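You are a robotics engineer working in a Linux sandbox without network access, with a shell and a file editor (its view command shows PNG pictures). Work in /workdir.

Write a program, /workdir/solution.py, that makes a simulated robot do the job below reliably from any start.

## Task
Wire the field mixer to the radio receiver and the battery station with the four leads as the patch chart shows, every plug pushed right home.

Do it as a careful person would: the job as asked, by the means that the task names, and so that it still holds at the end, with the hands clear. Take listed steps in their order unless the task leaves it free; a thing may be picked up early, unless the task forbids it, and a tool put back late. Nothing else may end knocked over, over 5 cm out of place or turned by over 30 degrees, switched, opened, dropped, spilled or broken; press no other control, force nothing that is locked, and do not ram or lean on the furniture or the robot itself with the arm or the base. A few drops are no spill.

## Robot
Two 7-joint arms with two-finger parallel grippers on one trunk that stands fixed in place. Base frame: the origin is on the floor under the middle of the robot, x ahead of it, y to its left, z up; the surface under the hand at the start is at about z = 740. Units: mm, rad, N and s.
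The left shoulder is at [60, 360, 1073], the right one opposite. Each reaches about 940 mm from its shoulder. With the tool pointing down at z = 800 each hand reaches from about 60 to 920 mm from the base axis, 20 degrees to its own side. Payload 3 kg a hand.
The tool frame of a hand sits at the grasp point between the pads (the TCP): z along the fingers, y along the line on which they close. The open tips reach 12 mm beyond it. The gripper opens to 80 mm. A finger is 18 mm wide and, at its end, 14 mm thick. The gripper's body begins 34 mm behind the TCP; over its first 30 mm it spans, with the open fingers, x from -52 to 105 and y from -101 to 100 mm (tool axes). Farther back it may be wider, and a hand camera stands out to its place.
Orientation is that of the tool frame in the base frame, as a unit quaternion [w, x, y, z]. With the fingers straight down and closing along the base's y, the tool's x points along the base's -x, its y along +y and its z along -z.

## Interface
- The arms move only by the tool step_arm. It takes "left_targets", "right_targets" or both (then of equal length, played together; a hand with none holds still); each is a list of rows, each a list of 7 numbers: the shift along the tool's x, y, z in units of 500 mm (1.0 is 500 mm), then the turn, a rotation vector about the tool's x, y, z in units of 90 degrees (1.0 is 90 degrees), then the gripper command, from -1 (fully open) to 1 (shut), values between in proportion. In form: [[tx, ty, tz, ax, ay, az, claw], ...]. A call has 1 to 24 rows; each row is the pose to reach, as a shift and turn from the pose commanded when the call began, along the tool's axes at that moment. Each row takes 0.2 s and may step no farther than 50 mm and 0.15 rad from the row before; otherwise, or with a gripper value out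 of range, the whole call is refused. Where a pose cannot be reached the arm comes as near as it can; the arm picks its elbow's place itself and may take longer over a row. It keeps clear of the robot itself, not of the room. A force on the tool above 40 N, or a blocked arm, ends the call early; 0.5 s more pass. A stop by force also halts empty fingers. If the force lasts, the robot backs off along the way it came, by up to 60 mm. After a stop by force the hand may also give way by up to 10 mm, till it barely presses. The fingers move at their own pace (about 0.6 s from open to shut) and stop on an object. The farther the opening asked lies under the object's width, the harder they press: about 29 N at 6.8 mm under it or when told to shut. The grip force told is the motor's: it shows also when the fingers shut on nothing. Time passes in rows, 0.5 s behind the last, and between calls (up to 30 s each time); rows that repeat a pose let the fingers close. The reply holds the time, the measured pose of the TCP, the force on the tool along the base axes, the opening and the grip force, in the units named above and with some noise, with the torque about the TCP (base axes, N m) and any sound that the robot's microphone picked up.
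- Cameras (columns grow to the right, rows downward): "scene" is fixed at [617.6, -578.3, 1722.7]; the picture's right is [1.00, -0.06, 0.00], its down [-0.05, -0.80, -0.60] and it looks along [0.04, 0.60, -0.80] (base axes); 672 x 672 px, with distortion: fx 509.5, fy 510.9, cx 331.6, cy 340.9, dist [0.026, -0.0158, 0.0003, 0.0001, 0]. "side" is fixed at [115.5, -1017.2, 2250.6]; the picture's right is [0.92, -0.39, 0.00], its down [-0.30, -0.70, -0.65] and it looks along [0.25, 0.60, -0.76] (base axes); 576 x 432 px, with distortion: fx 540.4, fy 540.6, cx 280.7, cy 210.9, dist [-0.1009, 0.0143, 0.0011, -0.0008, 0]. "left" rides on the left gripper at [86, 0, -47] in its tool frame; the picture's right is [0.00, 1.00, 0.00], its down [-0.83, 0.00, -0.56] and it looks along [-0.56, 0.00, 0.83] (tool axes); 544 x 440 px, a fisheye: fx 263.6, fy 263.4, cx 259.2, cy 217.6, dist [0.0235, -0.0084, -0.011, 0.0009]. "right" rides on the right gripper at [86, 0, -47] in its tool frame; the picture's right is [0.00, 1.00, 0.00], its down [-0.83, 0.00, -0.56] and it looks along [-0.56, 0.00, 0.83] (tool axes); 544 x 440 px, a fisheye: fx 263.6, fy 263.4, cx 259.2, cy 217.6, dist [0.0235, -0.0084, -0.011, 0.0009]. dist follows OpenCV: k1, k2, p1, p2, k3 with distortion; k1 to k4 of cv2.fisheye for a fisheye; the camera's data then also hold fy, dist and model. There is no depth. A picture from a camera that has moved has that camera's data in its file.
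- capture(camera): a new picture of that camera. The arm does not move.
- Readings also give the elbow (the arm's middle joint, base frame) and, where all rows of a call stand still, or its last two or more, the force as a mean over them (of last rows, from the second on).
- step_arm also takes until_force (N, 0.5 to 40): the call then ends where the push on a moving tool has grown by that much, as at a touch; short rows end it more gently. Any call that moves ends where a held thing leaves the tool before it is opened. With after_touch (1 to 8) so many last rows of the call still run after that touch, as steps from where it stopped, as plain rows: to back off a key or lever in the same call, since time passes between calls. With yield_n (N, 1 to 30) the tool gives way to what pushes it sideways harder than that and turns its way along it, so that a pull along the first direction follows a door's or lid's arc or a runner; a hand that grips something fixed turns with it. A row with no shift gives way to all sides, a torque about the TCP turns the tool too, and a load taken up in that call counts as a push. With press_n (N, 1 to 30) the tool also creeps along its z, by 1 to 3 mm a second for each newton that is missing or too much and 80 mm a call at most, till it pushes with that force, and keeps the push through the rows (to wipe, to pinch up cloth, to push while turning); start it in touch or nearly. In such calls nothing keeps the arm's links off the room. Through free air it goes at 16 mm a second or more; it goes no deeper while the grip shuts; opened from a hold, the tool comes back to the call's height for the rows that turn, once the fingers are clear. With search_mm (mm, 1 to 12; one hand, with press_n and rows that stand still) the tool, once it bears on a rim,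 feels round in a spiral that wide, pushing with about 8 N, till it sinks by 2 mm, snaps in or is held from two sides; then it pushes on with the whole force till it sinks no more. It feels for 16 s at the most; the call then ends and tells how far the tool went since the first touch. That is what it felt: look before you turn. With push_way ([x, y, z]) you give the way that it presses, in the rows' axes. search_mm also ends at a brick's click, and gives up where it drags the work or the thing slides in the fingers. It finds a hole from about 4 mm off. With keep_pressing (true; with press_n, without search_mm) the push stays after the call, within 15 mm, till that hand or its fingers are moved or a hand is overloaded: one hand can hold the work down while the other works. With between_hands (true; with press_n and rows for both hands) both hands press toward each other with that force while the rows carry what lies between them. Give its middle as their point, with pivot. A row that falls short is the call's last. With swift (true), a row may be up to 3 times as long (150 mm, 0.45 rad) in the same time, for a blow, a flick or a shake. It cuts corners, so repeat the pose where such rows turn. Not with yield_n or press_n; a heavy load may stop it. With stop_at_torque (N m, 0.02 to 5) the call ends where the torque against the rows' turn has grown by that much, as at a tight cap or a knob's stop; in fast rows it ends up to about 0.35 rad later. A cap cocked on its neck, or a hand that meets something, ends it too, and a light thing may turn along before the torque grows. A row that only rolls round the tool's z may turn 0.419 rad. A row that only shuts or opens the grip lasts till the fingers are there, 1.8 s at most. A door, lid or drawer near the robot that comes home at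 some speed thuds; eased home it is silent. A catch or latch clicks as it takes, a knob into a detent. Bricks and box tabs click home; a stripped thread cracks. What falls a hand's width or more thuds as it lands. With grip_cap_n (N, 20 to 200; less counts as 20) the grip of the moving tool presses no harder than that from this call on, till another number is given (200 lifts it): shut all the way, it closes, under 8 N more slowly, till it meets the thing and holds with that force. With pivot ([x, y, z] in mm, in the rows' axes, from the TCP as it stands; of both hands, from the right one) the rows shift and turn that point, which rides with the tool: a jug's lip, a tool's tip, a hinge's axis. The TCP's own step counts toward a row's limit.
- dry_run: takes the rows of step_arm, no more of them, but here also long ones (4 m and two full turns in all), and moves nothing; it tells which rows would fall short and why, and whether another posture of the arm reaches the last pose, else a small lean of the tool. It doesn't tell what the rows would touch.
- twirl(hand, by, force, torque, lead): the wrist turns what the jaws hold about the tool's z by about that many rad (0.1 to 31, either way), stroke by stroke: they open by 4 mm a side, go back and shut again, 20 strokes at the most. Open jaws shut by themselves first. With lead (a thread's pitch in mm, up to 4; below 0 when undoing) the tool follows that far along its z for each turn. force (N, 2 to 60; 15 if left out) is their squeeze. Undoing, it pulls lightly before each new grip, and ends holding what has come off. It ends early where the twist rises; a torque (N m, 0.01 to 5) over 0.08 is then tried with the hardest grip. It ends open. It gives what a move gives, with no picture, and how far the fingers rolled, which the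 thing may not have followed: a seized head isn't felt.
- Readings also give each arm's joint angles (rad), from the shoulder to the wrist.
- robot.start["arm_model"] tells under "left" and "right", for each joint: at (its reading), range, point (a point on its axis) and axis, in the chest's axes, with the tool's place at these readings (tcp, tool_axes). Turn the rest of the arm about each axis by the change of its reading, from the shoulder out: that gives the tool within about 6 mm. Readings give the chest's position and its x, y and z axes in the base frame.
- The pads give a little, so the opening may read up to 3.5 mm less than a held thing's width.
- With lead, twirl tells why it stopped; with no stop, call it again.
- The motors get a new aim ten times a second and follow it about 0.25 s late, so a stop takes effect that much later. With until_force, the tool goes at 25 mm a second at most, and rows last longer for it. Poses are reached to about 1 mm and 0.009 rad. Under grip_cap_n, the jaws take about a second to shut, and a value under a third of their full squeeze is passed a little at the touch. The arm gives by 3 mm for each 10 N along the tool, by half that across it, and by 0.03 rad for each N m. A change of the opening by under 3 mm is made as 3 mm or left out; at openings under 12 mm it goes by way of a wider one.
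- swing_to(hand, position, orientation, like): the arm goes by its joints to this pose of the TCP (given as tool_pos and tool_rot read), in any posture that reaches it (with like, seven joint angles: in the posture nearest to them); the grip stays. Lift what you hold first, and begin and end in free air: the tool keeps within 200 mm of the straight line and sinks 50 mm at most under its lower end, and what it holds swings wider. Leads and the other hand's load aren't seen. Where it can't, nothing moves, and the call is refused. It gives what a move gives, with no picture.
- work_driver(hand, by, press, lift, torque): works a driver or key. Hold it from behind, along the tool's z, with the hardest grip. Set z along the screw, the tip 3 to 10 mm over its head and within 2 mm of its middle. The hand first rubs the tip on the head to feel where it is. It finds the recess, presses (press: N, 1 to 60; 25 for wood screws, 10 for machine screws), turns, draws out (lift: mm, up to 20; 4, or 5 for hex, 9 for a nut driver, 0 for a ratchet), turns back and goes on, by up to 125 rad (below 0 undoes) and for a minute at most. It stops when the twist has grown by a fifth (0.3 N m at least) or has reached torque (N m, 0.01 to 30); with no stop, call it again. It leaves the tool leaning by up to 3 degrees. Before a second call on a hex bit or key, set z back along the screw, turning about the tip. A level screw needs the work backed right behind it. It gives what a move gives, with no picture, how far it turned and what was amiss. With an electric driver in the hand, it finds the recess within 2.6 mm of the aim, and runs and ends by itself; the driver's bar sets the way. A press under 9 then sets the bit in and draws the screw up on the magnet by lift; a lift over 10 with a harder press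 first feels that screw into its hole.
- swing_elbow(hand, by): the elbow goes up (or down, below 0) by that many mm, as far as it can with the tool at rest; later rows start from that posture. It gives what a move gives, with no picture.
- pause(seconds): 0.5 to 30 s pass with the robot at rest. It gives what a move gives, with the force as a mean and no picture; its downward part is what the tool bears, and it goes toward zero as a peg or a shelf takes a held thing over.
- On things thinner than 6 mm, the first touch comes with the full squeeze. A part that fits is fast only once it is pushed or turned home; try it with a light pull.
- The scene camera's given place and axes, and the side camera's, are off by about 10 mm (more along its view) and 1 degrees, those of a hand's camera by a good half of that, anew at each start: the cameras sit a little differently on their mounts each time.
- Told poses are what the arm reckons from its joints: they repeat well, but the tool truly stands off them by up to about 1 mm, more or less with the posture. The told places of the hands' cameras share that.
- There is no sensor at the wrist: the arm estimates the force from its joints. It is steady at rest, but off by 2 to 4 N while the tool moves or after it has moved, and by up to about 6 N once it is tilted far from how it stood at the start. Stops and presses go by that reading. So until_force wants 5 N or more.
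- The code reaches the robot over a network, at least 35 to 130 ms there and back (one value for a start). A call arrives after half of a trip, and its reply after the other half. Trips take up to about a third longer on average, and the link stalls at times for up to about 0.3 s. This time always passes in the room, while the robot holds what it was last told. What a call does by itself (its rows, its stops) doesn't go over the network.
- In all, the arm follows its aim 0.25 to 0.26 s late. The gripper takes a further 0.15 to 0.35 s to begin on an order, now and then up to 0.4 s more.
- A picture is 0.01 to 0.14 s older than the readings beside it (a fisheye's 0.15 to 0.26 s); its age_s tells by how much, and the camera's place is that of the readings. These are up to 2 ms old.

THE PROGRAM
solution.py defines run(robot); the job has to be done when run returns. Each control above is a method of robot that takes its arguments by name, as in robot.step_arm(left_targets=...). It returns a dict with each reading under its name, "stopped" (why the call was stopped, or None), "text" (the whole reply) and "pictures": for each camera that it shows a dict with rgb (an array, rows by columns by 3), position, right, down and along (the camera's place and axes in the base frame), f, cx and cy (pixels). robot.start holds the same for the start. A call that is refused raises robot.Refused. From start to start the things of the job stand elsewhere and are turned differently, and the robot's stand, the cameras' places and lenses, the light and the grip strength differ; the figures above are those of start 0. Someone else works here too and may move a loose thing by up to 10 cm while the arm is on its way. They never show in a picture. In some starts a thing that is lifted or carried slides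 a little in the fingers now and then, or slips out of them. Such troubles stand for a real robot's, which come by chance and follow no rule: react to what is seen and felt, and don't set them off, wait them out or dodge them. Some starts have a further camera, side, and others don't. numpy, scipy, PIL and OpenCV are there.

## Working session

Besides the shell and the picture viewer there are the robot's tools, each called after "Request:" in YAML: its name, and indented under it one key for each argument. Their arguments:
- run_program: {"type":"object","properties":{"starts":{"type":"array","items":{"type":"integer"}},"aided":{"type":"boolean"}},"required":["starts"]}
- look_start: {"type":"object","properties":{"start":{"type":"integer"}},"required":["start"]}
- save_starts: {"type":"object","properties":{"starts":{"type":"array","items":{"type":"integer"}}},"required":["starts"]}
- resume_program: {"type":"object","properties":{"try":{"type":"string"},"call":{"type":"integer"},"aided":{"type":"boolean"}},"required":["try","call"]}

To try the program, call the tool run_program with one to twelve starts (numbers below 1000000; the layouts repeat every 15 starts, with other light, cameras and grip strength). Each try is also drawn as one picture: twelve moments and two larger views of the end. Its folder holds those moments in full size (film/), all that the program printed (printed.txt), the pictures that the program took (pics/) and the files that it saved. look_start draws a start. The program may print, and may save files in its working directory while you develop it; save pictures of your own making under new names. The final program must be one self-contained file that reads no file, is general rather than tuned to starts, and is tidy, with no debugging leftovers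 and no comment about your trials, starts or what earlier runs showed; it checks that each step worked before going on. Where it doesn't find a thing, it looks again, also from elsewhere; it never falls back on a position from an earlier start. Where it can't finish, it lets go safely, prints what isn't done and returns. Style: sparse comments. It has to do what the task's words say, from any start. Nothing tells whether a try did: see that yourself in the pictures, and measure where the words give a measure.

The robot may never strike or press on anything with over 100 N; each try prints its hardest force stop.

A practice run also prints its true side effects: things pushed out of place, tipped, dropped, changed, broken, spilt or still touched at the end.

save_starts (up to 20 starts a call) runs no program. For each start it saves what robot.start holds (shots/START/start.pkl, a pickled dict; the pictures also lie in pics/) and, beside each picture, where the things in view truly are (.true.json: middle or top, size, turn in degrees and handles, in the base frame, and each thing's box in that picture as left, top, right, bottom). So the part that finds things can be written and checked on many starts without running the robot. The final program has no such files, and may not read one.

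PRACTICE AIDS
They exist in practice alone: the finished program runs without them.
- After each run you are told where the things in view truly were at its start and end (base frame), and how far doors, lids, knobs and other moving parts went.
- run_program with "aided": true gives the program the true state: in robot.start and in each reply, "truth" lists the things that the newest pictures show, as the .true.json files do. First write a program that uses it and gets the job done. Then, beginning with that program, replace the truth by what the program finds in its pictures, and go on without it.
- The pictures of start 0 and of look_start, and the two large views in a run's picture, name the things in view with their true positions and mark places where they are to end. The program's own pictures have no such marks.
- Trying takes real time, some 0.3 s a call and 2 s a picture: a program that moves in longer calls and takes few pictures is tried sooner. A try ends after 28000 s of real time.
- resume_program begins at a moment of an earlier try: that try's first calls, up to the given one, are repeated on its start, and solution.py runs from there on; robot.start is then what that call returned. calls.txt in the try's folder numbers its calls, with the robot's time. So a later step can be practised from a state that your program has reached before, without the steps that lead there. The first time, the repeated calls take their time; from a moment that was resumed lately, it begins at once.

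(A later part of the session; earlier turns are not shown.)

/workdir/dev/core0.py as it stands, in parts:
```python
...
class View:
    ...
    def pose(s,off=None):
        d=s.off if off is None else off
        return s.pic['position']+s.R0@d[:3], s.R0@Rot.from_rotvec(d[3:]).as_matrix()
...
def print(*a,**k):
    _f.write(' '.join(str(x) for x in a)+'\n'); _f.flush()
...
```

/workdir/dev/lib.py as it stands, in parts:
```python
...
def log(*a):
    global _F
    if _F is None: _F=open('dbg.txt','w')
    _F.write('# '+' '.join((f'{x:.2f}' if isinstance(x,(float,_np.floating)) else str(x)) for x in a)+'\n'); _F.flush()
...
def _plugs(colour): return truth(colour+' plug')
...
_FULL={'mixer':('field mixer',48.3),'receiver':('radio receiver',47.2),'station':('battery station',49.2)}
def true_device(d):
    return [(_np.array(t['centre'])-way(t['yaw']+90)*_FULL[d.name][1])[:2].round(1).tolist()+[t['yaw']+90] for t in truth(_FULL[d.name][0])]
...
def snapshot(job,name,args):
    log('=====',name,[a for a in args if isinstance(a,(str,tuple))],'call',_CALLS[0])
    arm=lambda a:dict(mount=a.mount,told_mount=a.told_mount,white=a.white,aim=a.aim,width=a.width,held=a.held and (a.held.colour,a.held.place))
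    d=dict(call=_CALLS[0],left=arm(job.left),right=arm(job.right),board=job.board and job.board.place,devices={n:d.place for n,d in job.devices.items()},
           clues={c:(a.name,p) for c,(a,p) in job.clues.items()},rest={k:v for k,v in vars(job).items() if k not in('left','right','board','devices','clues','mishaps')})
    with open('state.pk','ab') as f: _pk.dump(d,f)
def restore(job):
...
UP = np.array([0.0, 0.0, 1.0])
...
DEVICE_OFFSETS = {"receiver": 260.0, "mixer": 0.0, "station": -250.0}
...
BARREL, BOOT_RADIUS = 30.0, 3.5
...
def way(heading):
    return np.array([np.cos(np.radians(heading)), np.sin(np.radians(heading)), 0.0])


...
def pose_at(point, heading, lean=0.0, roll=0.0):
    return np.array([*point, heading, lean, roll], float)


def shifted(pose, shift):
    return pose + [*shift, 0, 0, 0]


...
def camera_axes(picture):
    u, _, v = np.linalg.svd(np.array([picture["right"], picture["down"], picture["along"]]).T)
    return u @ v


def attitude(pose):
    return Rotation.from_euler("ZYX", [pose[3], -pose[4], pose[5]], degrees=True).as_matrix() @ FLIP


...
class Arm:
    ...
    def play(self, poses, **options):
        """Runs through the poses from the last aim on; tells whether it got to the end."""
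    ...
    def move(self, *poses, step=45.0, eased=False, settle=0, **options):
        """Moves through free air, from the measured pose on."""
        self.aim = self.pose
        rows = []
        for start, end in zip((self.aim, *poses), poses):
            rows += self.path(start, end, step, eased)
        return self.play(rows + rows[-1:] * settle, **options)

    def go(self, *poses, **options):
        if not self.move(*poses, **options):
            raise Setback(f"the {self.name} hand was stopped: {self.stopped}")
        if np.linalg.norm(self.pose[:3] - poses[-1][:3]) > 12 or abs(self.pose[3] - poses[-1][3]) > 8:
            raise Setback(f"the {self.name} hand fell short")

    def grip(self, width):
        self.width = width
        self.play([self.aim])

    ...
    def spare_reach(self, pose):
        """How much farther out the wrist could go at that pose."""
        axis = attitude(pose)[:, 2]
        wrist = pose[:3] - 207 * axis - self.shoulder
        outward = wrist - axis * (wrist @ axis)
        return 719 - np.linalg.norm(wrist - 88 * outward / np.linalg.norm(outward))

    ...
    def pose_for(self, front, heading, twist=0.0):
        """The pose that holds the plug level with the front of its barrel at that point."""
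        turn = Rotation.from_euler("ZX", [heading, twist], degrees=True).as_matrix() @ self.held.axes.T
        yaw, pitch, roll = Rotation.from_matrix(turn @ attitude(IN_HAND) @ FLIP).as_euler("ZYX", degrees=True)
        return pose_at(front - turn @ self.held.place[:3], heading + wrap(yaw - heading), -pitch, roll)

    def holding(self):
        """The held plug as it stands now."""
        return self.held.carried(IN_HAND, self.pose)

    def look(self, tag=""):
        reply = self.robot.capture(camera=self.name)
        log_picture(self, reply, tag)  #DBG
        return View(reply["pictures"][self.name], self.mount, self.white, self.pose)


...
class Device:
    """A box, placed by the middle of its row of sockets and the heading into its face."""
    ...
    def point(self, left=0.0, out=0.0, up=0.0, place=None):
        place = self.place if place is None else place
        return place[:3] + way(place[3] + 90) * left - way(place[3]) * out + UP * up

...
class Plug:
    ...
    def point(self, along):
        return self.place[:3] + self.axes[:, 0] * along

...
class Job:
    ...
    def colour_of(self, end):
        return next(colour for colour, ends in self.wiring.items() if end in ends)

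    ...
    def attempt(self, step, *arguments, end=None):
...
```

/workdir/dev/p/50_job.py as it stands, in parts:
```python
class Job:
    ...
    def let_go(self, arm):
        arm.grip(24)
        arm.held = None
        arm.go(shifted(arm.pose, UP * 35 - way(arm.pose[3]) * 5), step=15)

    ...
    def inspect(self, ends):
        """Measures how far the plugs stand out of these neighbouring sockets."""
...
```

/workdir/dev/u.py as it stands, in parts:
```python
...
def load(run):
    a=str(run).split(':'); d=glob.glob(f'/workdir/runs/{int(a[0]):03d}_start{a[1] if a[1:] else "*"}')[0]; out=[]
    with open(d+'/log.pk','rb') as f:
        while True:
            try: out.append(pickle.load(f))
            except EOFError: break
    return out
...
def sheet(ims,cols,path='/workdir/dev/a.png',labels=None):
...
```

```bash
cd /workdir/dev; cp t_y.py t_pinch.py; cat > t_y.py <<'EOF'
def _state(self, arm, end, hole, tag):
    arm.look(tag)
    c = self.colour_of(end)
    log(tag, [(np.round(t['centre'], 1).tolist(), t['tilt']) for t in _plugs(c) if np.linalg.norm(t['centre'] - hole) < 60], true_device(self.devices[end[0]]))

def push(self, arm, end, hole):
    snapshot(self, "push", (end,)); log("args", arm.name, end, hole.tolist())
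    heading, pin = self.devices[end[0]].heading, arm.held.kind.pin
    inward = way(heading)
    arm.aim = arm.pose
    d = -1
    for k in range(30):
        d += 1.5
        aim = arm.pose_for(hole + inward * (d - pin), heading)
        arm.play([aim] * 3)
        depth = (arm.holding().place[:3] - hole) @ inward + pin
        log("first", d, depth, arm.force, "snap" in arm.text)
        if arm.force @ inward < -11 or d > pin + 4 or "snap" in arm.text: break
    arm.play([arm.pose_for(hole + inward * (depth - pin - 0.5), heading)] * 2)
    _state(self, arm, end, hole, "held")
    arm.grip(24)
    arm.held = None
    _state(self, arm, end, hole, "free")
    def at(d):
        return pose_at(hole + inward * (d - pin - BARREL - 9) + UP * 6, heading)
    arm.go(at(depth - 5), step=6, settle=1)
    arm.grip(8)
    _state(self, arm, end, hole, "behind")
    d = depth - 3
    for k in range(40):
        d += 1.5
        arm.play([at(d)] * 3)
        got = (arm.pose[:3] - at(0)[:3]) @ inward
        log("rear", d, got, arm.force, "snap" in arm.text)
        if k % 3 == 2: _state(self, arm, end, hole, "rear")
        if "snap" in arm.text or got > pin + 3 or arm.force @ inward < -30 or arm.stopped: break
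    _state(self, arm, end, hole, "done")
    arm.go(at(got - 3), step=3)
    self.gaps[end] = 5
    return True
Job.push = push
Job.check_hold = lambda self, arm, view: arm.held.place.__setitem__(2, -9.0)

def run(robot):
    job = restore(Job(robot))
    end = ("station", "DC")
    job.attempt(job.advance, "white", end, end=end)
    end = ("station", "TC")
    for _ in range(2): job.attempt(job.advance, "yellow", end, end=end)
EOF
python build.py debug 14:31 41 t_y.py
```

```text
(no output)
```

Request:
resume_program:
  try: "runs/014_start31"
  call: 41
  aided: true

```text
start 31: the program ran to its end; ended at 235 s after 127 calls; force stops 0; side effects: none; picture: runs/022_start31/film.png
truly, at the start (base frame, mm): red lead middle [669.0, 849.0, 743.0]; red plug middle [667.0, 717.0, 747.0], turned 4.0 degrees; red plug middle [708.0, 722.0, 747.0], turned 8.0 degrees; blue lead middle [572.0, 807.0, 743.0]; blue plug middle [581.0, 667.0, 747.0], turned 4.0 degrees; blue plug middle [628.0, 695.0, 747.0], turned 7.0 degrees; yellow lead middle [882.0, -381.0, 743.0]; yellow plug middle [896.0, -257.0, 746.0], turned 165.0 degrees; yellow plug middle [936.0, -268.0, 746.0], turned 165.0 degrees; white lead middle [790.0, -412.0, 743.0]; white plug middle [724.0, -308.0, 746.0], turned -157.0 degrees; white plug middle [763.0, -292.0, 746.0], turned -157.0 degrees
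truly, at the end (base frame, mm): red lead middle [669.0, 849.0, 743.0]; red plug middle [667.0, 717.0, 747.0], turned 4.0 degrees; red plug middle [708.0, 722.0, 747.0], turned 8.0 degrees; blue lead middle [572.0, 807.0, 743.0]; blue plug middle [581.0, 667.0, 747.0], turned 4.0 degrees; blue plug middle [628.0, 695.0, 747.0], turned 7.0 degrees; yellow lead middle [563.0, 4.0, 764.0]; yellow plug middle [723.0, -8.0, 791.0], turned 87.0 degrees; white lead middle [568.0, -39.0, 761.0]; white plug middle [718.0, -75.0, 790.0], turned -15.0 degrees; battery station middle [790.0, -45.0, 797.0], turned -93.0 degrees; field mixer middle [789.0, 204.0, 793.0], turned -93.0 degrees; work board middle [704.0, 208.0, 745.0], turned -93.0 degrees; patch chart middle [1023.0, 240.0, 873.0], turned -89.0 degrees
```

```bash
cd /workdir/runs/022_start31; grep "^#" dbg.txt | grep -v "^# pic\|^# plugs\|^# closer" | cut -c1-110 | head -120; cat printed.txt
```

```text
# ===== advance ['white', ('station', 'DC')] call 41
# touch 2.43 stopped in row 6 (right hand): the force on the tool changed by as muc
# held0 [21.94  0.   -7.04  0.    0.  ] 10.60 119.49
# laid [([564.0, -33.0, 885.0], 102), ([485.0, 127.0, 746.0], 90)] [ 539.92  132.39 1239.64]
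# dev [727.38 -42.48 791.27  -3.2 ] 2 [[726.9, -43.4, -3.0]]
# hole [725.61 -76.99 791.4 ] [0.01 0.18 0.13] [727.56 -42.23 791.28  -3.22]
# ===== push [('station', 'DC')] call 64
# args right ('station', 'DC') [725.6054834591351, -76.99470723109778, 791.4010683584232]
# first 0.50 0.20 [-0.1  0.5 -0.9] False
# first 2.00 1.64 [-3.1 -1.3 -0.2] False
# first 3.50 2.34 [-4.7 -1.9 -0.1] False
# first 5.00 3.23 [-9.3 -3.6  1.1] False
# first 6.50 4.53 [-8.  -2.6  1. ] False
# first 8.00 5.23 [-10.   -2.9   1.5] False
# first 9.50 6.11 [-11.9  -3.6   2. ] False
# held [([706.0, -77.0, 791.0], 91)] [[726.9, -43.4, -3.0]]
# free [([705.0, -76.0, 790.0], 93)] [[726.9, -43.4, -3.0]]
# behind [([705.0, -77.0, 790.0], 93)] [[726.9, -43.4, -3.0]]
# rear 4.61 4.45 [ 0.  -0.6 -0.9] False
# rear 6.11 4.52 [-2.8 -1.  -0.3] False
# rear 7.61 4.62 [-7.1 -1.1 -0.5] False
# rear [([705.0, -77.0, 789.0], 94)] [[726.9, -43.4, -3.0]]
# rear 9.11 4.98 [-8.9 -0.7 -0.5] False
# rear 10.61 5.16 [-13.1  -2.    0.6] False
# rear 12.11 7.42 [-13.4  -1.1  -0.9] False
# rear [([707.0, -77.0, 789.0], 96)] [[728.8, -44.3, -2.0]]
# rear 13.61 8.92 [-14.7  -1.   -0.2] False
# rear 15.11 9.73 [-15.2  -1.   -0.2] False
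# rear 16.61 10.91 [-15.3  -1.2   0.5] False
# rear [([711.0, -78.0, 788.0], 97)] [[730.8, -46.0, 0.0]]
# rear 18.11 12.12 [-15.7  -0.8   0.8] False
# rear 19.61 14.53 [-14.8  -1.6   0.1] False
# done [([715.0, -79.0, 788.0], 96)] [[733.8, -48.7, 2.0]]
# gap white 5.77 share 0.71 true [5.4]
# dev [734.04 -46.19 791.27   0.63] 2 [[733.8, -47.7, 2.0]]
# ===== advance ['yellow', ('station', 'TC')] call 98
# rake [ 915.62 -255.24  754.32  187.    -25.      0.  ] 4.10 -44.30
# touch 3.68 stopped in row 5 (right hand): the force on the tool changed by as muc
# ===== advance ['yellow', ('station', 'TC')] call 107
# touch 3.03 stopped in row 6 (right hand): the force on the tool changed by as muc
# held0 [21.38  0.   -7.24  0.    0.  ] 10.60 28.74
# laid [([573.0, -49.0, 885.0], 103), ([456.0, 139.0, 746.0], 90)] [ 514.4   165.17 1239.64]
# dev [734.33 -47.01 791.27   0.62] 1 [[733.8, -47.7, 2.0]]
# hole [734.12 -11.64 791.27] [-0.    0.08 -0.  ] [734.5  -46.72 791.27   0.62]
# ===== push [('station', 'TC')] call 131
# args right ('station', 'TC') [734.1245695623778, -11.638968474735627, 791.2736335704388]
# first 0.50 0.30 [-0.4  1.6 -1.5] False
# first 2.00 1.28 [-4.1 -0.3 -0.3] False
# first 3.50 2.88 [-2.5 -0.8 -0.3] False
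# first 5.00 3.78 [-4.5 -0.9  0. ] False
# first 6.50 4.88 [-5.7 -1.7  0.3] False
# first 8.00 7.20 [-2.5 -1.2 -0.6] False
# first 9.50 8.08 [-5.1 -1.3 -0.2] False
# first 11.00 8.78 [-8.7 -3.   1.4] False
# first 12.50 9.27 [-10.3  -2.6   1.6] False
# first 14.00 10.17 [-13.9  -4.    2.2] False
# held [([716.0, -13.0, 791.0], 90)] [[733.8, -46.9, 1.0]]
# free [([715.0, -13.0, 791.0], 91)] [[733.8, -46.9, 1.0]]
# behind [([715.0, -12.0, 791.0], 91)] [[733.8, -46.9, 1.0]]
# rear 8.67 7.78 [-3.7 -0.5  0.5] False
# rear 10.17 7.88 [-7.3 -1.3  1.3] False
# rear 11.67 7.99 [-11.   -1.8   1.5] False
# rear [([715.0, -12.0, 790.0], 92)] [[733.8, -46.9, 1.0]]
# rear 13.17 8.39 [-13.3  -2.7   2. ] False
# rear 14.67 9.39 [-14.2  -2.5   1.9] False
# rear 16.17 10.40 [-14.2  -2.1   1.7] False
# rear [([717.0, -11.0, 790.0], 93)] [[735.8, -46.0, 0.0]]
# rear 17.67 12.00 [-14.3  -1.    1.7] False
# rear 19.17 13.01 [-15.2  -0.5   1.4] False
# rear 20.67 14.81 [-14.4   1.3   0.6] False
# rear [([722.0, -9.0, 790.0], 93)] [[737.8, -43.3, -2.0]]
# rear 22.17 16.02 [-15.7   1.1   0.6] False
# rear 23.67 18.02 [-15.4   1.5   0.8] False
# done [([725.0, -8.0, 790.0], 92)] [[740.9, -42.4, -3.0]]
# gap yellow 6.37 share 0.91 true [6.9]
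# dev [741.56 -41.27 791.27  -2.15] 2 [[740.9, -42.4, -3.0]]
```

```bash
cd /workdir/dev; ls ../runs/022_start31/film | head -20; python - <<'EOF'
from u import *
import glob
from PIL import Image
a=np.array(Image.open('/workdir/start0/pics/000_scene.png').convert('RGB'))
L=load('14:31'); ims=[]
for i in (35,36,45):
    e=L[i]; im=e['pic']['rgb']; p=e['pic']
    A=camera_axes(p); q=(e['pose'][:3]+[0,0,60]-p['position'])@A; c=(p['f']*q[:2]/q[2]+[p['cx'],p['cy']]).astype(int); print(c,e['pose'])
    x0,y0=np.clip(c-120,0,672-240); ims.append(cv2.resize(im[y0:y0+240,x0:x0+240],None,fx=2,fy=2,interpolation=cv2.INTER_CUBIC))
for f in sorted(glob.glob('/workdir/runs/021_start31/film/*'))[-3:]:
    im=np.array(Image.open(f).convert('RGB')); print(f,im.shape); ims.append(cv2.resize(im,(480,480*im.shape[0]//im.shape[1])))
sheet(ims,3)
EOF
```

```text
00_58s.png
01_73s.png
02_87s.png
03_93s.png
04_105s.png
05_117s.png
06_142s.png
07_161s.png
08_180s.png
09_193s.png
10_215s.png
11_235s.png
[251 270] [ 521.6  -173.7  1239.6   -23.83    7.99   -0.07]
[245 390] [556.1  -20.7  891.1   -3.4   20.05   0.14]
[ -4 124] [ 400.    620.1  1050.8     0.      0.11    0.  ]
/workdir/runs/021_start31/film/09_132s.png (400, 640, 3)
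/workdir/runs/021_start31/film/10_132s.png (400, 640, 3)
/workdir/runs/021_start31/film/11_133s.png (400, 640, 3)
```

View /workdir/dev/a.png

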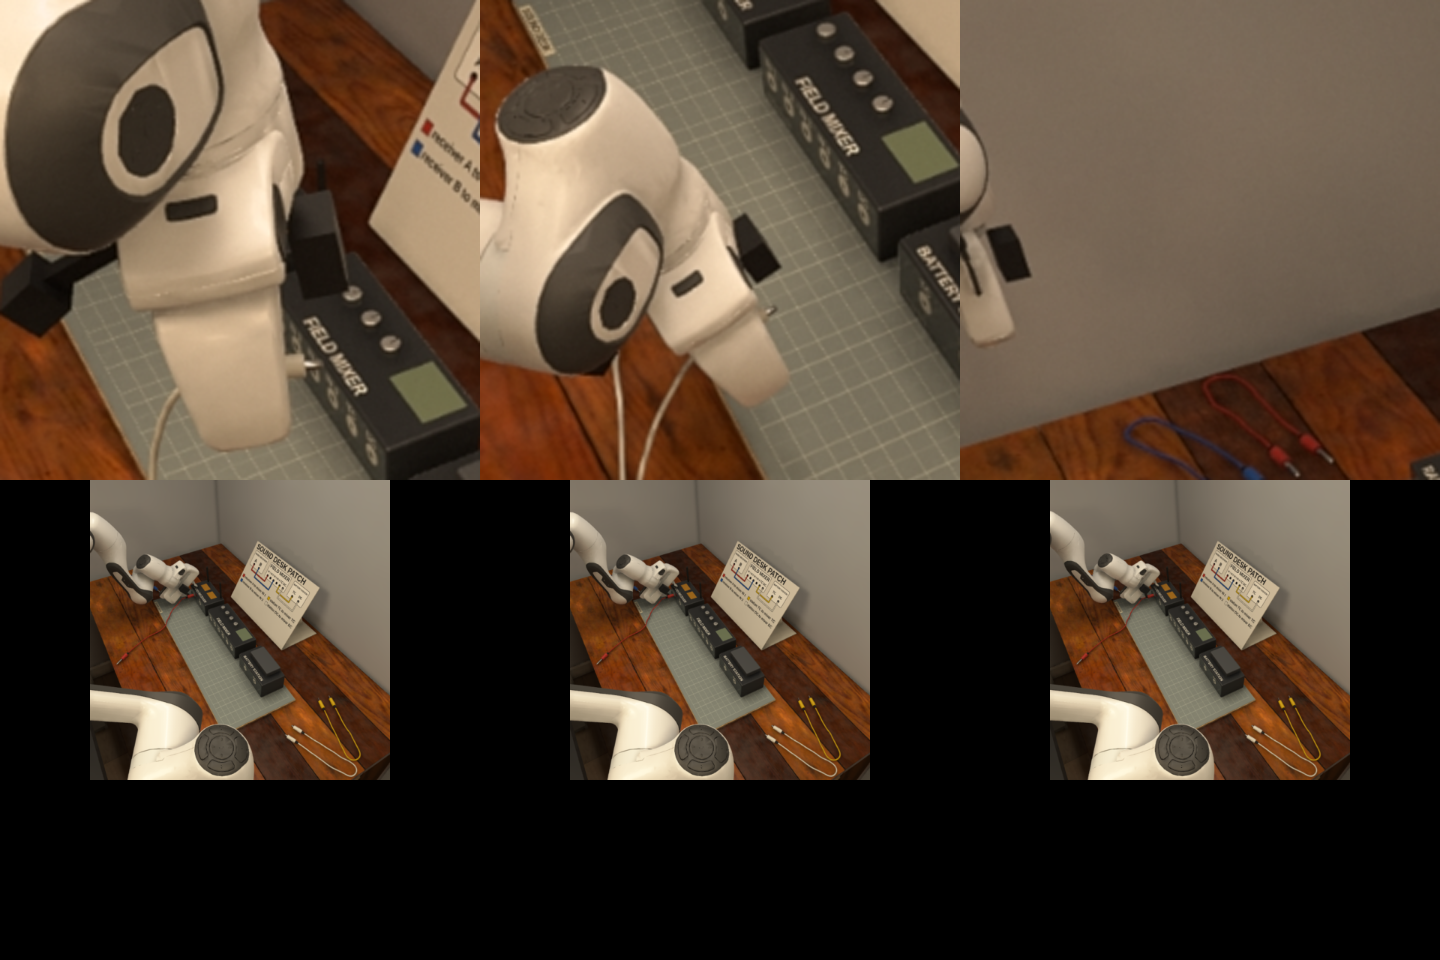

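```bash
cd /workdir/dev; cat > t_y.py <<'EOF'
def _state(self, arm, end, hole, tag):
    arm.look(tag)
    c = self.colour_of(end)
    return [(np.round(t['centre'], 1).tolist(), t['tilt']) for t in _plugs(c) if np.linalg.norm(t['centre'] - hole) < 60], true_device(self.devices[end[0]])
TOPS = {"receiver": 26.0, "mixer": 30.0, "station": 34.0}
def push(self, arm, end, hole):
    heading, pin = self.devices[end[0]].heading, arm.held.kind.pin
    inward, left = way(heading), way(heading + 90)
    arm.aim = arm.pose
    at = lambda d: arm.pose_for(hole + inward * (d - pin), heading)
    depth = lambda: (arm.holding().place[:3] - hole) @ inward + pin
    stall = {10: 5, 14: 8, 30: 19}[pin]
    arm.play([at(d) for d in np.arange(-1, stall + 4, 1.0)] + [at(stall + 3.5)] * 2)
    log("first", depth(), arm.force)
    gap = pin - stall
    arm.play([at(depth() - 0.5)] * 2)
    self.let_go(arm)
    top = TOPS[end[0]]
    def pinch(gap, aside=0, up=0):
        front = hole + inward * 12 + UP * top
        rear = hole - inward * (gap + BARREL) - UP * 2.5
        span = front - rear
        tilt = np.degrees(np.arcsin(span[2] / np.linalg.norm(span)))
        pose = pose_at((front + rear) / 2 + left * arm.side * (11.3 + aside) + UP * up, heading - 90 * arm.side, 0, tilt * arm.side)
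        arm.width = np.linalg.norm(span)
        return shifted(pose, -12 * attitude(pose)[:, 2])
    arm.go(pinch(gap + 4, 5, 45), step=20)
    arm.go(pinch(gap + 4, 5, 3), step=10, settle=1)
    log(_state(self, arm, end, hole, "ready"))
    arm.go(pinch(gap + 4, 0, 3), settle=2)
    log(_state(self, arm, end, hole, "ready"))
    arm.move(pinch(gap + 4, 0, -6), step=0.7, until_force=5)
    touch = arm.pose[2] - pinch(gap + 4)[2]
    log("touch", touch, arm.force, arm.stopped[:50])
    for g in np.arange(gap + 4, -14, -4):
        aim = pinch(g, 0, touch - 7)
        arm.play([aim] * 4)
        snap = "snap" in arm.text
        log("pinch", g, arm.width - arm.opening, arm.force, (arm.pose - aim)[:3], snap, arm.stopped, *_state(self, arm, end, hole, "pinch"))
        if snap: break
    arm.move(pinch(g + 4, 0, 2), pinch(g + 4, 5, 5), pinch(g + 4, 5, 50), step=10)
    self.gaps[end] = 5
    return True
Job.push = push
Job.check_hold = lambda self, arm, view: arm.held.place.__setitem__(2, -9.0)

def run(robot):
    job = restore(Job(robot))
    end = ("station", "DC")
    job.push(job.right, end, np.array([725.6, -77.0, 791.4]))
    job.inspect([end])
    end = ("station", "TC")
    for _ in range(2): job.attempt(job.advance, "yellow", end, end=end)
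EOF
sed -i 's/^        self.let_go(arm)\n        self.inspect(\[end\])//' p/50_job.py; python build.py debug 22 64 t_y.py; grep -n capture ../runs/022_start31/calls.txt | sed -n 19,28p | tr '\n' ';'; sed -n 62,67p ../runs/022_start31/calls.txt
```

```text
41:41 57.8 s capture;43:43 61.1 s capture;45:45 67.6 s capture;52:52 76.5 s capture;54:54 81.2 s capture;58:58 93.4 s capture;60:60 94.8 s capture;62:62 97.3 s capture;73:73 109.3 s capture;75:75 110.6 s capture;62 97.3 s capture
63 98.7 s step_arm
64 100.1 s step_arm
65 101.2 s step_arm
66 102.4 s step_arm
67 103.6 s step_arm
```

Request:
resume_program:
  try: "runs/022_start31"
  call: 64
  aided: true

```text
start 31: the program ran to its end; ended at 243 s after 90 calls; force stops 1, the hardest at 40 N; side effects: none; picture: runs/023_start31/film.png
truly, at the start (base frame, mm): red lead middle [669.0, 849.0, 743.0]; red plug middle [667.0, 717.0, 747.0], turned 4.0 degrees; red plug middle [708.0, 722.0, 747.0], turned 8.0 degrees; blue lead middle [572.0, 807.0, 743.0]; blue plug middle [581.0, 667.0, 747.0], turned 4.0 degrees; blue plug middle [628.0, 695.0, 747.0], turned 7.0 degrees; yellow lead middle [882.0, -381.0, 743.0]; yellow plug middle [896.0, -257.0, 746.0], turned 165.0 degrees; yellow plug middle [936.0, -268.0, 746.0], turned 165.0 degrees; white lead middle [790.0, -412.0, 743.0]; white plug middle [724.0, -308.0, 746.0], turned -157.0 degrees; white plug middle [763.0, -292.0, 746.0], turned -157.0 degrees
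truly, at the end (base frame, mm): red lead middle [669.0, 849.0, 743.0]; red plug middle [667.0, 717.0, 747.0], turned 4.0 degrees; red plug middle [708.0, 722.0, 747.0], turned 8.0 degrees; blue lead middle [572.0, 807.0, 743.0]; blue plug middle [581.0, 667.0, 747.0], turned 4.0 degrees; blue plug middle [628.0, 695.0, 747.0], turned 7.0 degrees; yellow lead middle [556.0, 18.0, 761.0]; yellow plug middle [711.0, -3.0, 790.0], turned 71.0 degrees; white lead middle [553.0, -33.0, 748.0]; white plug middle [687.0, -63.0, 758.0], turned 98.0 degrees; battery station middle [777.0, -45.0, 797.0], turned -94.0 degrees; field mixer middle [788.0, 204.0, 793.0], turned -93.0 degrees; work board middle [703.0, 208.0, 745.0], turned -93.0 degrees; patch chart middle [1023.0, 240.0, 873.0], turned -89.0 degrees
```

```bash
cd /workdir/runs/023_start31; grep "^#" dbg.txt | grep -v "^# pic\|^# plugs\|^# closer" | cut -c1-170 | head -120; cat printed.txt;  cd /workdir/dev; python - <<'EOF'
from u import *
L=load(23)
ids=[i for i,e in enumerate(L) if e['tag'] in('ready','pinch')][:8]
sheet([cv2.resize(np.clip(L[i]['pic']['rgb'][240:370,160:390][::-1,::-1]*1.5,0,255).astype(np.uint8),None,fx=1.7,fy=1.7,interpolation=cv2.INTER_CUBIC) for i in ids],4,labels=[f"{i} {L[i]['tag']}" for i in ids])
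EOF
```

```text
# first 5.14 [-9.7 -2.3  2.1]
# ([([704.0, -76.0, 790.0], 93)], [[726.9, -43.4, -3.0]])
# ([([704.0, -76.0, 790.0], 93)], [[726.9, -43.4, -3.0]])
# touch -0.41 [ 1.4 -2.  -0.4] stopped in row 9 (right hand): the force on the to
# pinch 9.00 -0.28 [-1.9 -2.1 10.6] [-0.11  0.63  6.  ] False None [([704.0, -75.0, 790.0], 93)] [[726.9, -43.4, -3.0]]
# pinch 5.00 -0.29 [-2.5 -1.4 10.7] [-0.04  0.42  5.98] False None [([704.0, -75.0, 790.0], 91)] [[726.9, -43.4, -3.0]]
# pinch 1.00 -0.90 [-3.2 -2.2  8.6] [-0.53  0.41  6.11] False None [([704.0, -74.0, 791.0], 89)] [[726.9, -43.4, -3.0]]
# pinch -3.00 -0.38 [-3.6 -1.4  8.9] [-0.19  0.4   6.  ] False None [([687.0, -63.0, 758.0], 85)] [[726.9, -43.4, -3.0]]
# pinch -7.00 -1.23 [-0.3 -1.7  8.5] [0.17 0.39 5.75] False None [([687.0, -63.0, 758.0], 85)] [[726.9, -43.4, -3.0]]
# pinch -11.00 -0.91 [ 0.5 -1.1  9. ] [ 1.16 -0.33  5.99] False None [([687.0, -63.0, 758.0], 85)] [[726.9, -43.4, -3.0]]
# gap white -9.40 share 0.26 true []
# dev [727.15 -41.76 791.27  -3.12] 2 [[726.9, -43.4, -3.0]]
# gap white -8.89 share 0.26 true []
# dev [727.3  -41.61 791.27  -3.12] 2 [[726.9, -43.4, -3.0]]
# ===== advance ['yellow', ('station', 'TC')] call 93
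# rake [ 916.04 -254.07  754.32  187.07  -25.      0.  ] 3.56 -44.81
# touch 3.88 stopped in row 4 (right hand): the force on the tool changed by as muc
# ===== advance ['yellow', ('station', 'TC')] call 103
# touch 3.13 stopped in row 6 (right hand): the force on the tool changed by as muc
# held0 [21.93  0.   -7.14  0.    0.  ] 10.60 28.99
# laid [([565.0, -34.0, 885.0], 102), ([473.0, 157.0, 746.0], 90)] [ 512.13  166.33 1239.64]
# dev [727.66 -42.23 791.27  -3.27] 2 [[726.9, -43.4, -3.0]]
# hole [730.25  -7.22 791.56] [0.   0.03 0.28] [728.01 -42.18 791.27  -3.66]
# first 8.56 [-9.3 -3.2  1.3]
# ([([710.0, -7.0, 791.0], 91)], [[726.9, -43.4, -3.0]])
# ([([710.0, -6.0, 791.0], 91)], [[726.9, -43.4, -3.0]])
# touch -0.83 [ 1.9 -1.9 -2.1] stopped in row 11 (right hand): the force on the t
# pinch 10.00 -0.67 [-2.  -5.3  9.7] [0.12 0.16 6.5 ] False None [([710.0, -6.0, 790.0], 91)] [[726.9, -43.4, -3.0]]
# pinch 6.00 -0.90 [-3.3 -4.3  9.1] [-0.4   0.56  6.67] False None [([709.0, -6.0, 792.0], 89)] [[726.9, -43.4, -3.0]]
# pinch 2.00 -2.63 [-6.6 -5.6  9.5] [-1.6   0.87  6.09] False None [([710.0, -6.0, 792.0], 88)] [[726.9, -43.4, -3.0]]
# pinch -2.00 -3.15 [-10.4  -5.6  11. ] [-3.67  1.57  5.86] False None [([711.0, -5.0, 792.0], 88)] [[726.9, -42.4, -3.0]]
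# pinch -6.00 -4.13 [-14.6  -4.9  10. ] [-4.71  2.07  5.6 ] False None [([711.0, -5.0, 792.0], 87)] [[726.9, -42.4, -3.0]]
# pinch -10.00 -0.46 [ 1.3 -1.7 -2.2] [-1.43  0.46  6.71] False stopped in row 4 (right hand): the force on the tool passed its limit at 40 N (the readings are from after
# gap yellow 7.24 share 0.88 true [7.9]
# dev [729.18 -39.42 791.27  -4.42] 2 [[727.9, -41.6, -4.0]]
```

View /workdir/dev/a.png

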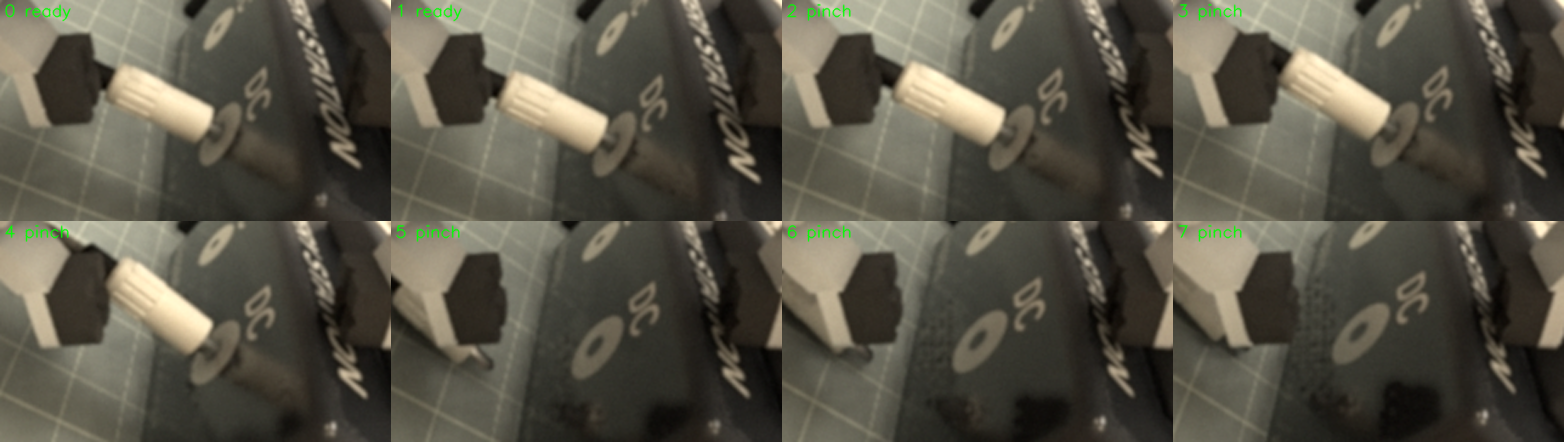

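```bash
cd /workdir/dev; ls ../shots | tr '\n' ' '; python - <<'EOF'
from u import *
import json,pickle
lib.log_read=lambda *a:None
rows=[]
for s in range(15):
    st=pickle.load(open(f'/workdir/shots/{s}/start.pkl','rb')); tr={}
    for f in glob.glob(f'/workdir/shots/{s}/**/*.true.json',recursive=True):
        j=json.load(open(f))
        for t in (j if isinstance(j,list) else j.get('things',j.get('truth'))): tr[t['name']]=t
    class R: start=st
    l,r=Arm(R,'left'),Arm(R,'right'); D={}
    for n,(full,h) in lib._FULL.items():
        if full in tr:
            t=tr[full]; D[n]=Device(n,[*(np.array(t['centre'])-way(t['yaw']+90)*h)[:2],791,t['yaw']+90])
    m,sn=D['mixer'],D['station']
    sp=lambda a,d,u,out,up,hd,le,ro:int(a.spare_reach(pose_at(d.point(u,out,up),d.heading+hd,le,ro)))
    print(s,m.place[[0,1,3]].round(),sn.place[[0,1,3]].round(),'R mixTC roll0/15/25',[sp(r,m,-60,18,7,0,8,ro) for ro in(0,15,25)],'L staTC',[sp(l,sn,35,18,7,0,8,ro) for ro in(0,-15)],
      'R press mix(-70)',[sp(r,m,-70,-15,42,90,le,0) for le in(30,45)],[sp(r,m,-70,-15,42,45,le,0) for le in(30,45)],'L press sta',[sp(l,sn,70,-60,46,-90,le,0) for le in(30,50)],'R press sta',[sp(r,sn,-70,-60,46,90,le,0) for le in(30,50)])
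EOF
```

```text
0 1 10 11 12 13 14 2 3 4 5 6 7 8 9 0 [684. 209.   2.] [692. -40.   2.] R mixTC roll0/15/25 [31, 58, 70] L staTC [111, 134] R press mix(-70) [42, 55] [76, 94] L press sta [80, 90] R press sta [89, 92]Traceback (most recent call last):
  File "<stdin>", line 15, in <module>
KeyError: 'mixer'
```

```bash
cd /workdir/dev; cat > lay.py <<'EOF'
from u import *
import json,pickle
lib.log_read=lambda *a:None
def layout(s):
    st=pickle.load(open(f'/workdir/shots/{s}/start.pkl','rb')); tr={}
    for f in glob.glob(f'/workdir/shots/{s}/**/*.true.json',recursive=True):
        j=json.load(open(f))
        for t in (j if isinstance(j,list) else j.get('things',j.get('truth'))): tr[t['name']]=t
    class R: start=st
    D={}
    for n,(full,h) in lib._FULL.items():
        if full in tr:
            t=tr[full]; D[n]=Device(n,[*(np.array(t['centre'])-way(t['yaw']+90)*h)[:2],791,t['yaw']+90])
    k=next(iter(D),None)
    for n in lib._FULL:
        if k and n not in D: D[n]=Device(n,[*D[k].point(DEVICE_OFFSETS[n]-DEVICE_OFFSETS[k]),D[k].heading])
    return Arm(R,'left'),Arm(R,'right'),D
EOF
python - <<'EOF'
from lay import *
for s in range(15):
    l,r,D=layout(s)
    if not D: continue
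    m,sn=D['mixer'],D['station']
    sp=lambda a,d,u,out,up,hd,le,ro:int(a.spare_reach(pose_at(d.point(u,out,up),d.heading+hd,le,ro)))
    print(s,m.place[[0,1,3]].round(),sn.place[[0,1,3]].round(),'R mixTC',[sp(r,m,-60,18,7,0,8,ro) for ro in(0,15,25)],'L staTC',[sp(l,sn,35,18,7,0,8,ro) for ro in(0,-15)],
      'Rp mix',[sp(r,m,-70,-15,42,90,le,0) for le in(30,45)],[sp(r,m,-70,-15,42,45,le,0) for le in(30,45)],'Lp sta',[sp(l,sn,70,-60,46,-90,le,0) for le in(30,50)],'Rp sta',[sp(r,sn,-70,-60,46,90,le,0) for le in(30,50)])
EOF
```

```text
0 [684. 209.   2.] [692. -40.   2.] R mixTC [31, 58, 70] L staTC [111, 134] Rp mix [42, 55] [76, 94] Lp sta [80, 90] Rp sta [89, 92]
3 [709. 284.  -1.] [705.  34.  -1.] R mixTC [-36, -5, 9] L staTC [135, 151] Rp mix [-13, 2] [14, 32] Lp sta [79, 82] Rp sta [66, 75]
4 [719. 203.   1.] [722. -47.   1.] R mixTC [9, 35, 47] L staTC [82, 104] Rp mix [18, 32] [53, 71] Lp sta [46, 56] Rp sta [65, 67]
5 [693. 266.  -3.] [677.  16.  -3.] R mixTC [-11, 19, 35] L staTC [151, 167] Rp mix [15, 31] [40, 58] Lp sta [95, 98] Rp sta [105, 114]
6 [676. 225.   1.] [681. -25.   1.] R mixTC [26, 54, 68] L staTC [128, 150] Rp mix [42, 56] [73, 91] Lp sta [92, 101] Rp sta [100, 104]
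7 [715. 244.   1.] [719.  -6.   1.] R mixTC [-13, 13, 27] L staTC [105, 124] Rp mix [0, 14] [32, 51] Lp sta [61, 69] Rp sta [58, 63]
10 [760. 272.  -1.] [756.  22.  -1.] R mixTC [-65, -36, -22] L staTC [84, 100] Rp mix [-47, -31] [-17, 2] Lp sta [26, 30] Rp sta [22, 29]
11 [698. 226.   0.] [698. -24.   0.] R mixTC [11, 39, 52] L staTC [114, 134] Rp mix [26, 41] [57, 76] Lp sta [73, 81] Rp sta [86, 91]
12 [683. 290.  -1.] [677.  40.  -1.] R mixTC [-21, 9, 24] L staTC [162, 178] Rp mix [4, 20] [29, 48] Lp sta [107, 110] Rp sta [91, 100]
13 [712. 274.   2.] [721.  25.   2.] R mixTC [-32, -4, 9] L staTC [117, 136] Rp mix [-16, -1] [14, 33] Lp sta [70, 76] Rp sta [45, 51]
14 [685. 243.   0.] [682.  -7.   0.] R mixTC [9, 38, 52] L staTC [136, 156] Rp mix [28, 43] [57, 75] Lp sta [93, 100] Rp sta [97, 103]
```

```bash
cd /workdir/dev; python - <<'EOF'
from lay import *
for s in (1,2,8,9):
    print(s,[f.split('/')[-1] for f in glob.glob(f'/workdir/shots/{s}/pics/*.png')], [ (t['name'],t['centre']) for f in glob.glob(f'/workdir/shots/{s}/**/*scene*.true.json',recursive=True) for t in json.load(open(f)) if 'lead' not in t['name'] and 'plug' not in t['name']])
l,r,D=layout(10)
for m in (D['mixer'],Device('mixer',[765,292,791,-3])):
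    sp=lambda a,d,u,out,up,hd,le,ro:int(a.spare_reach(pose_at(d.point(u,out,up),d.heading+hd,le,ro)))
    for le in (8,20,30,35,45): print(le,[sp(r,m,-60,18,3,0,le,ro) for ro in(0,10,15,20,25)],[sp(r,m,-100,18,3,0,le,ro) for ro in(0,10,15,20,25)])
print(l.shoulder,r.shoulder,[layout(s)[1].shoulder for s in (0,3,5)])
EOF
grep -h "^# cal left" ../runs/010_start24/dbg.txt | cut -c1-160
```

```text
# cal left [36, 15, 5] [ 0.31 -0.14  3.53] [-0.26  0.45  0.19] [769.14 229.55 790.7    1.   764.68 489.72 790.87   1.01 773.4  -20.65 790.56   1.02] 0.10 0.36Traceback (most recent call last):
  File "<stdin>", line 3, in <module>
TypeError: string indices must be integers, not 'str'
```

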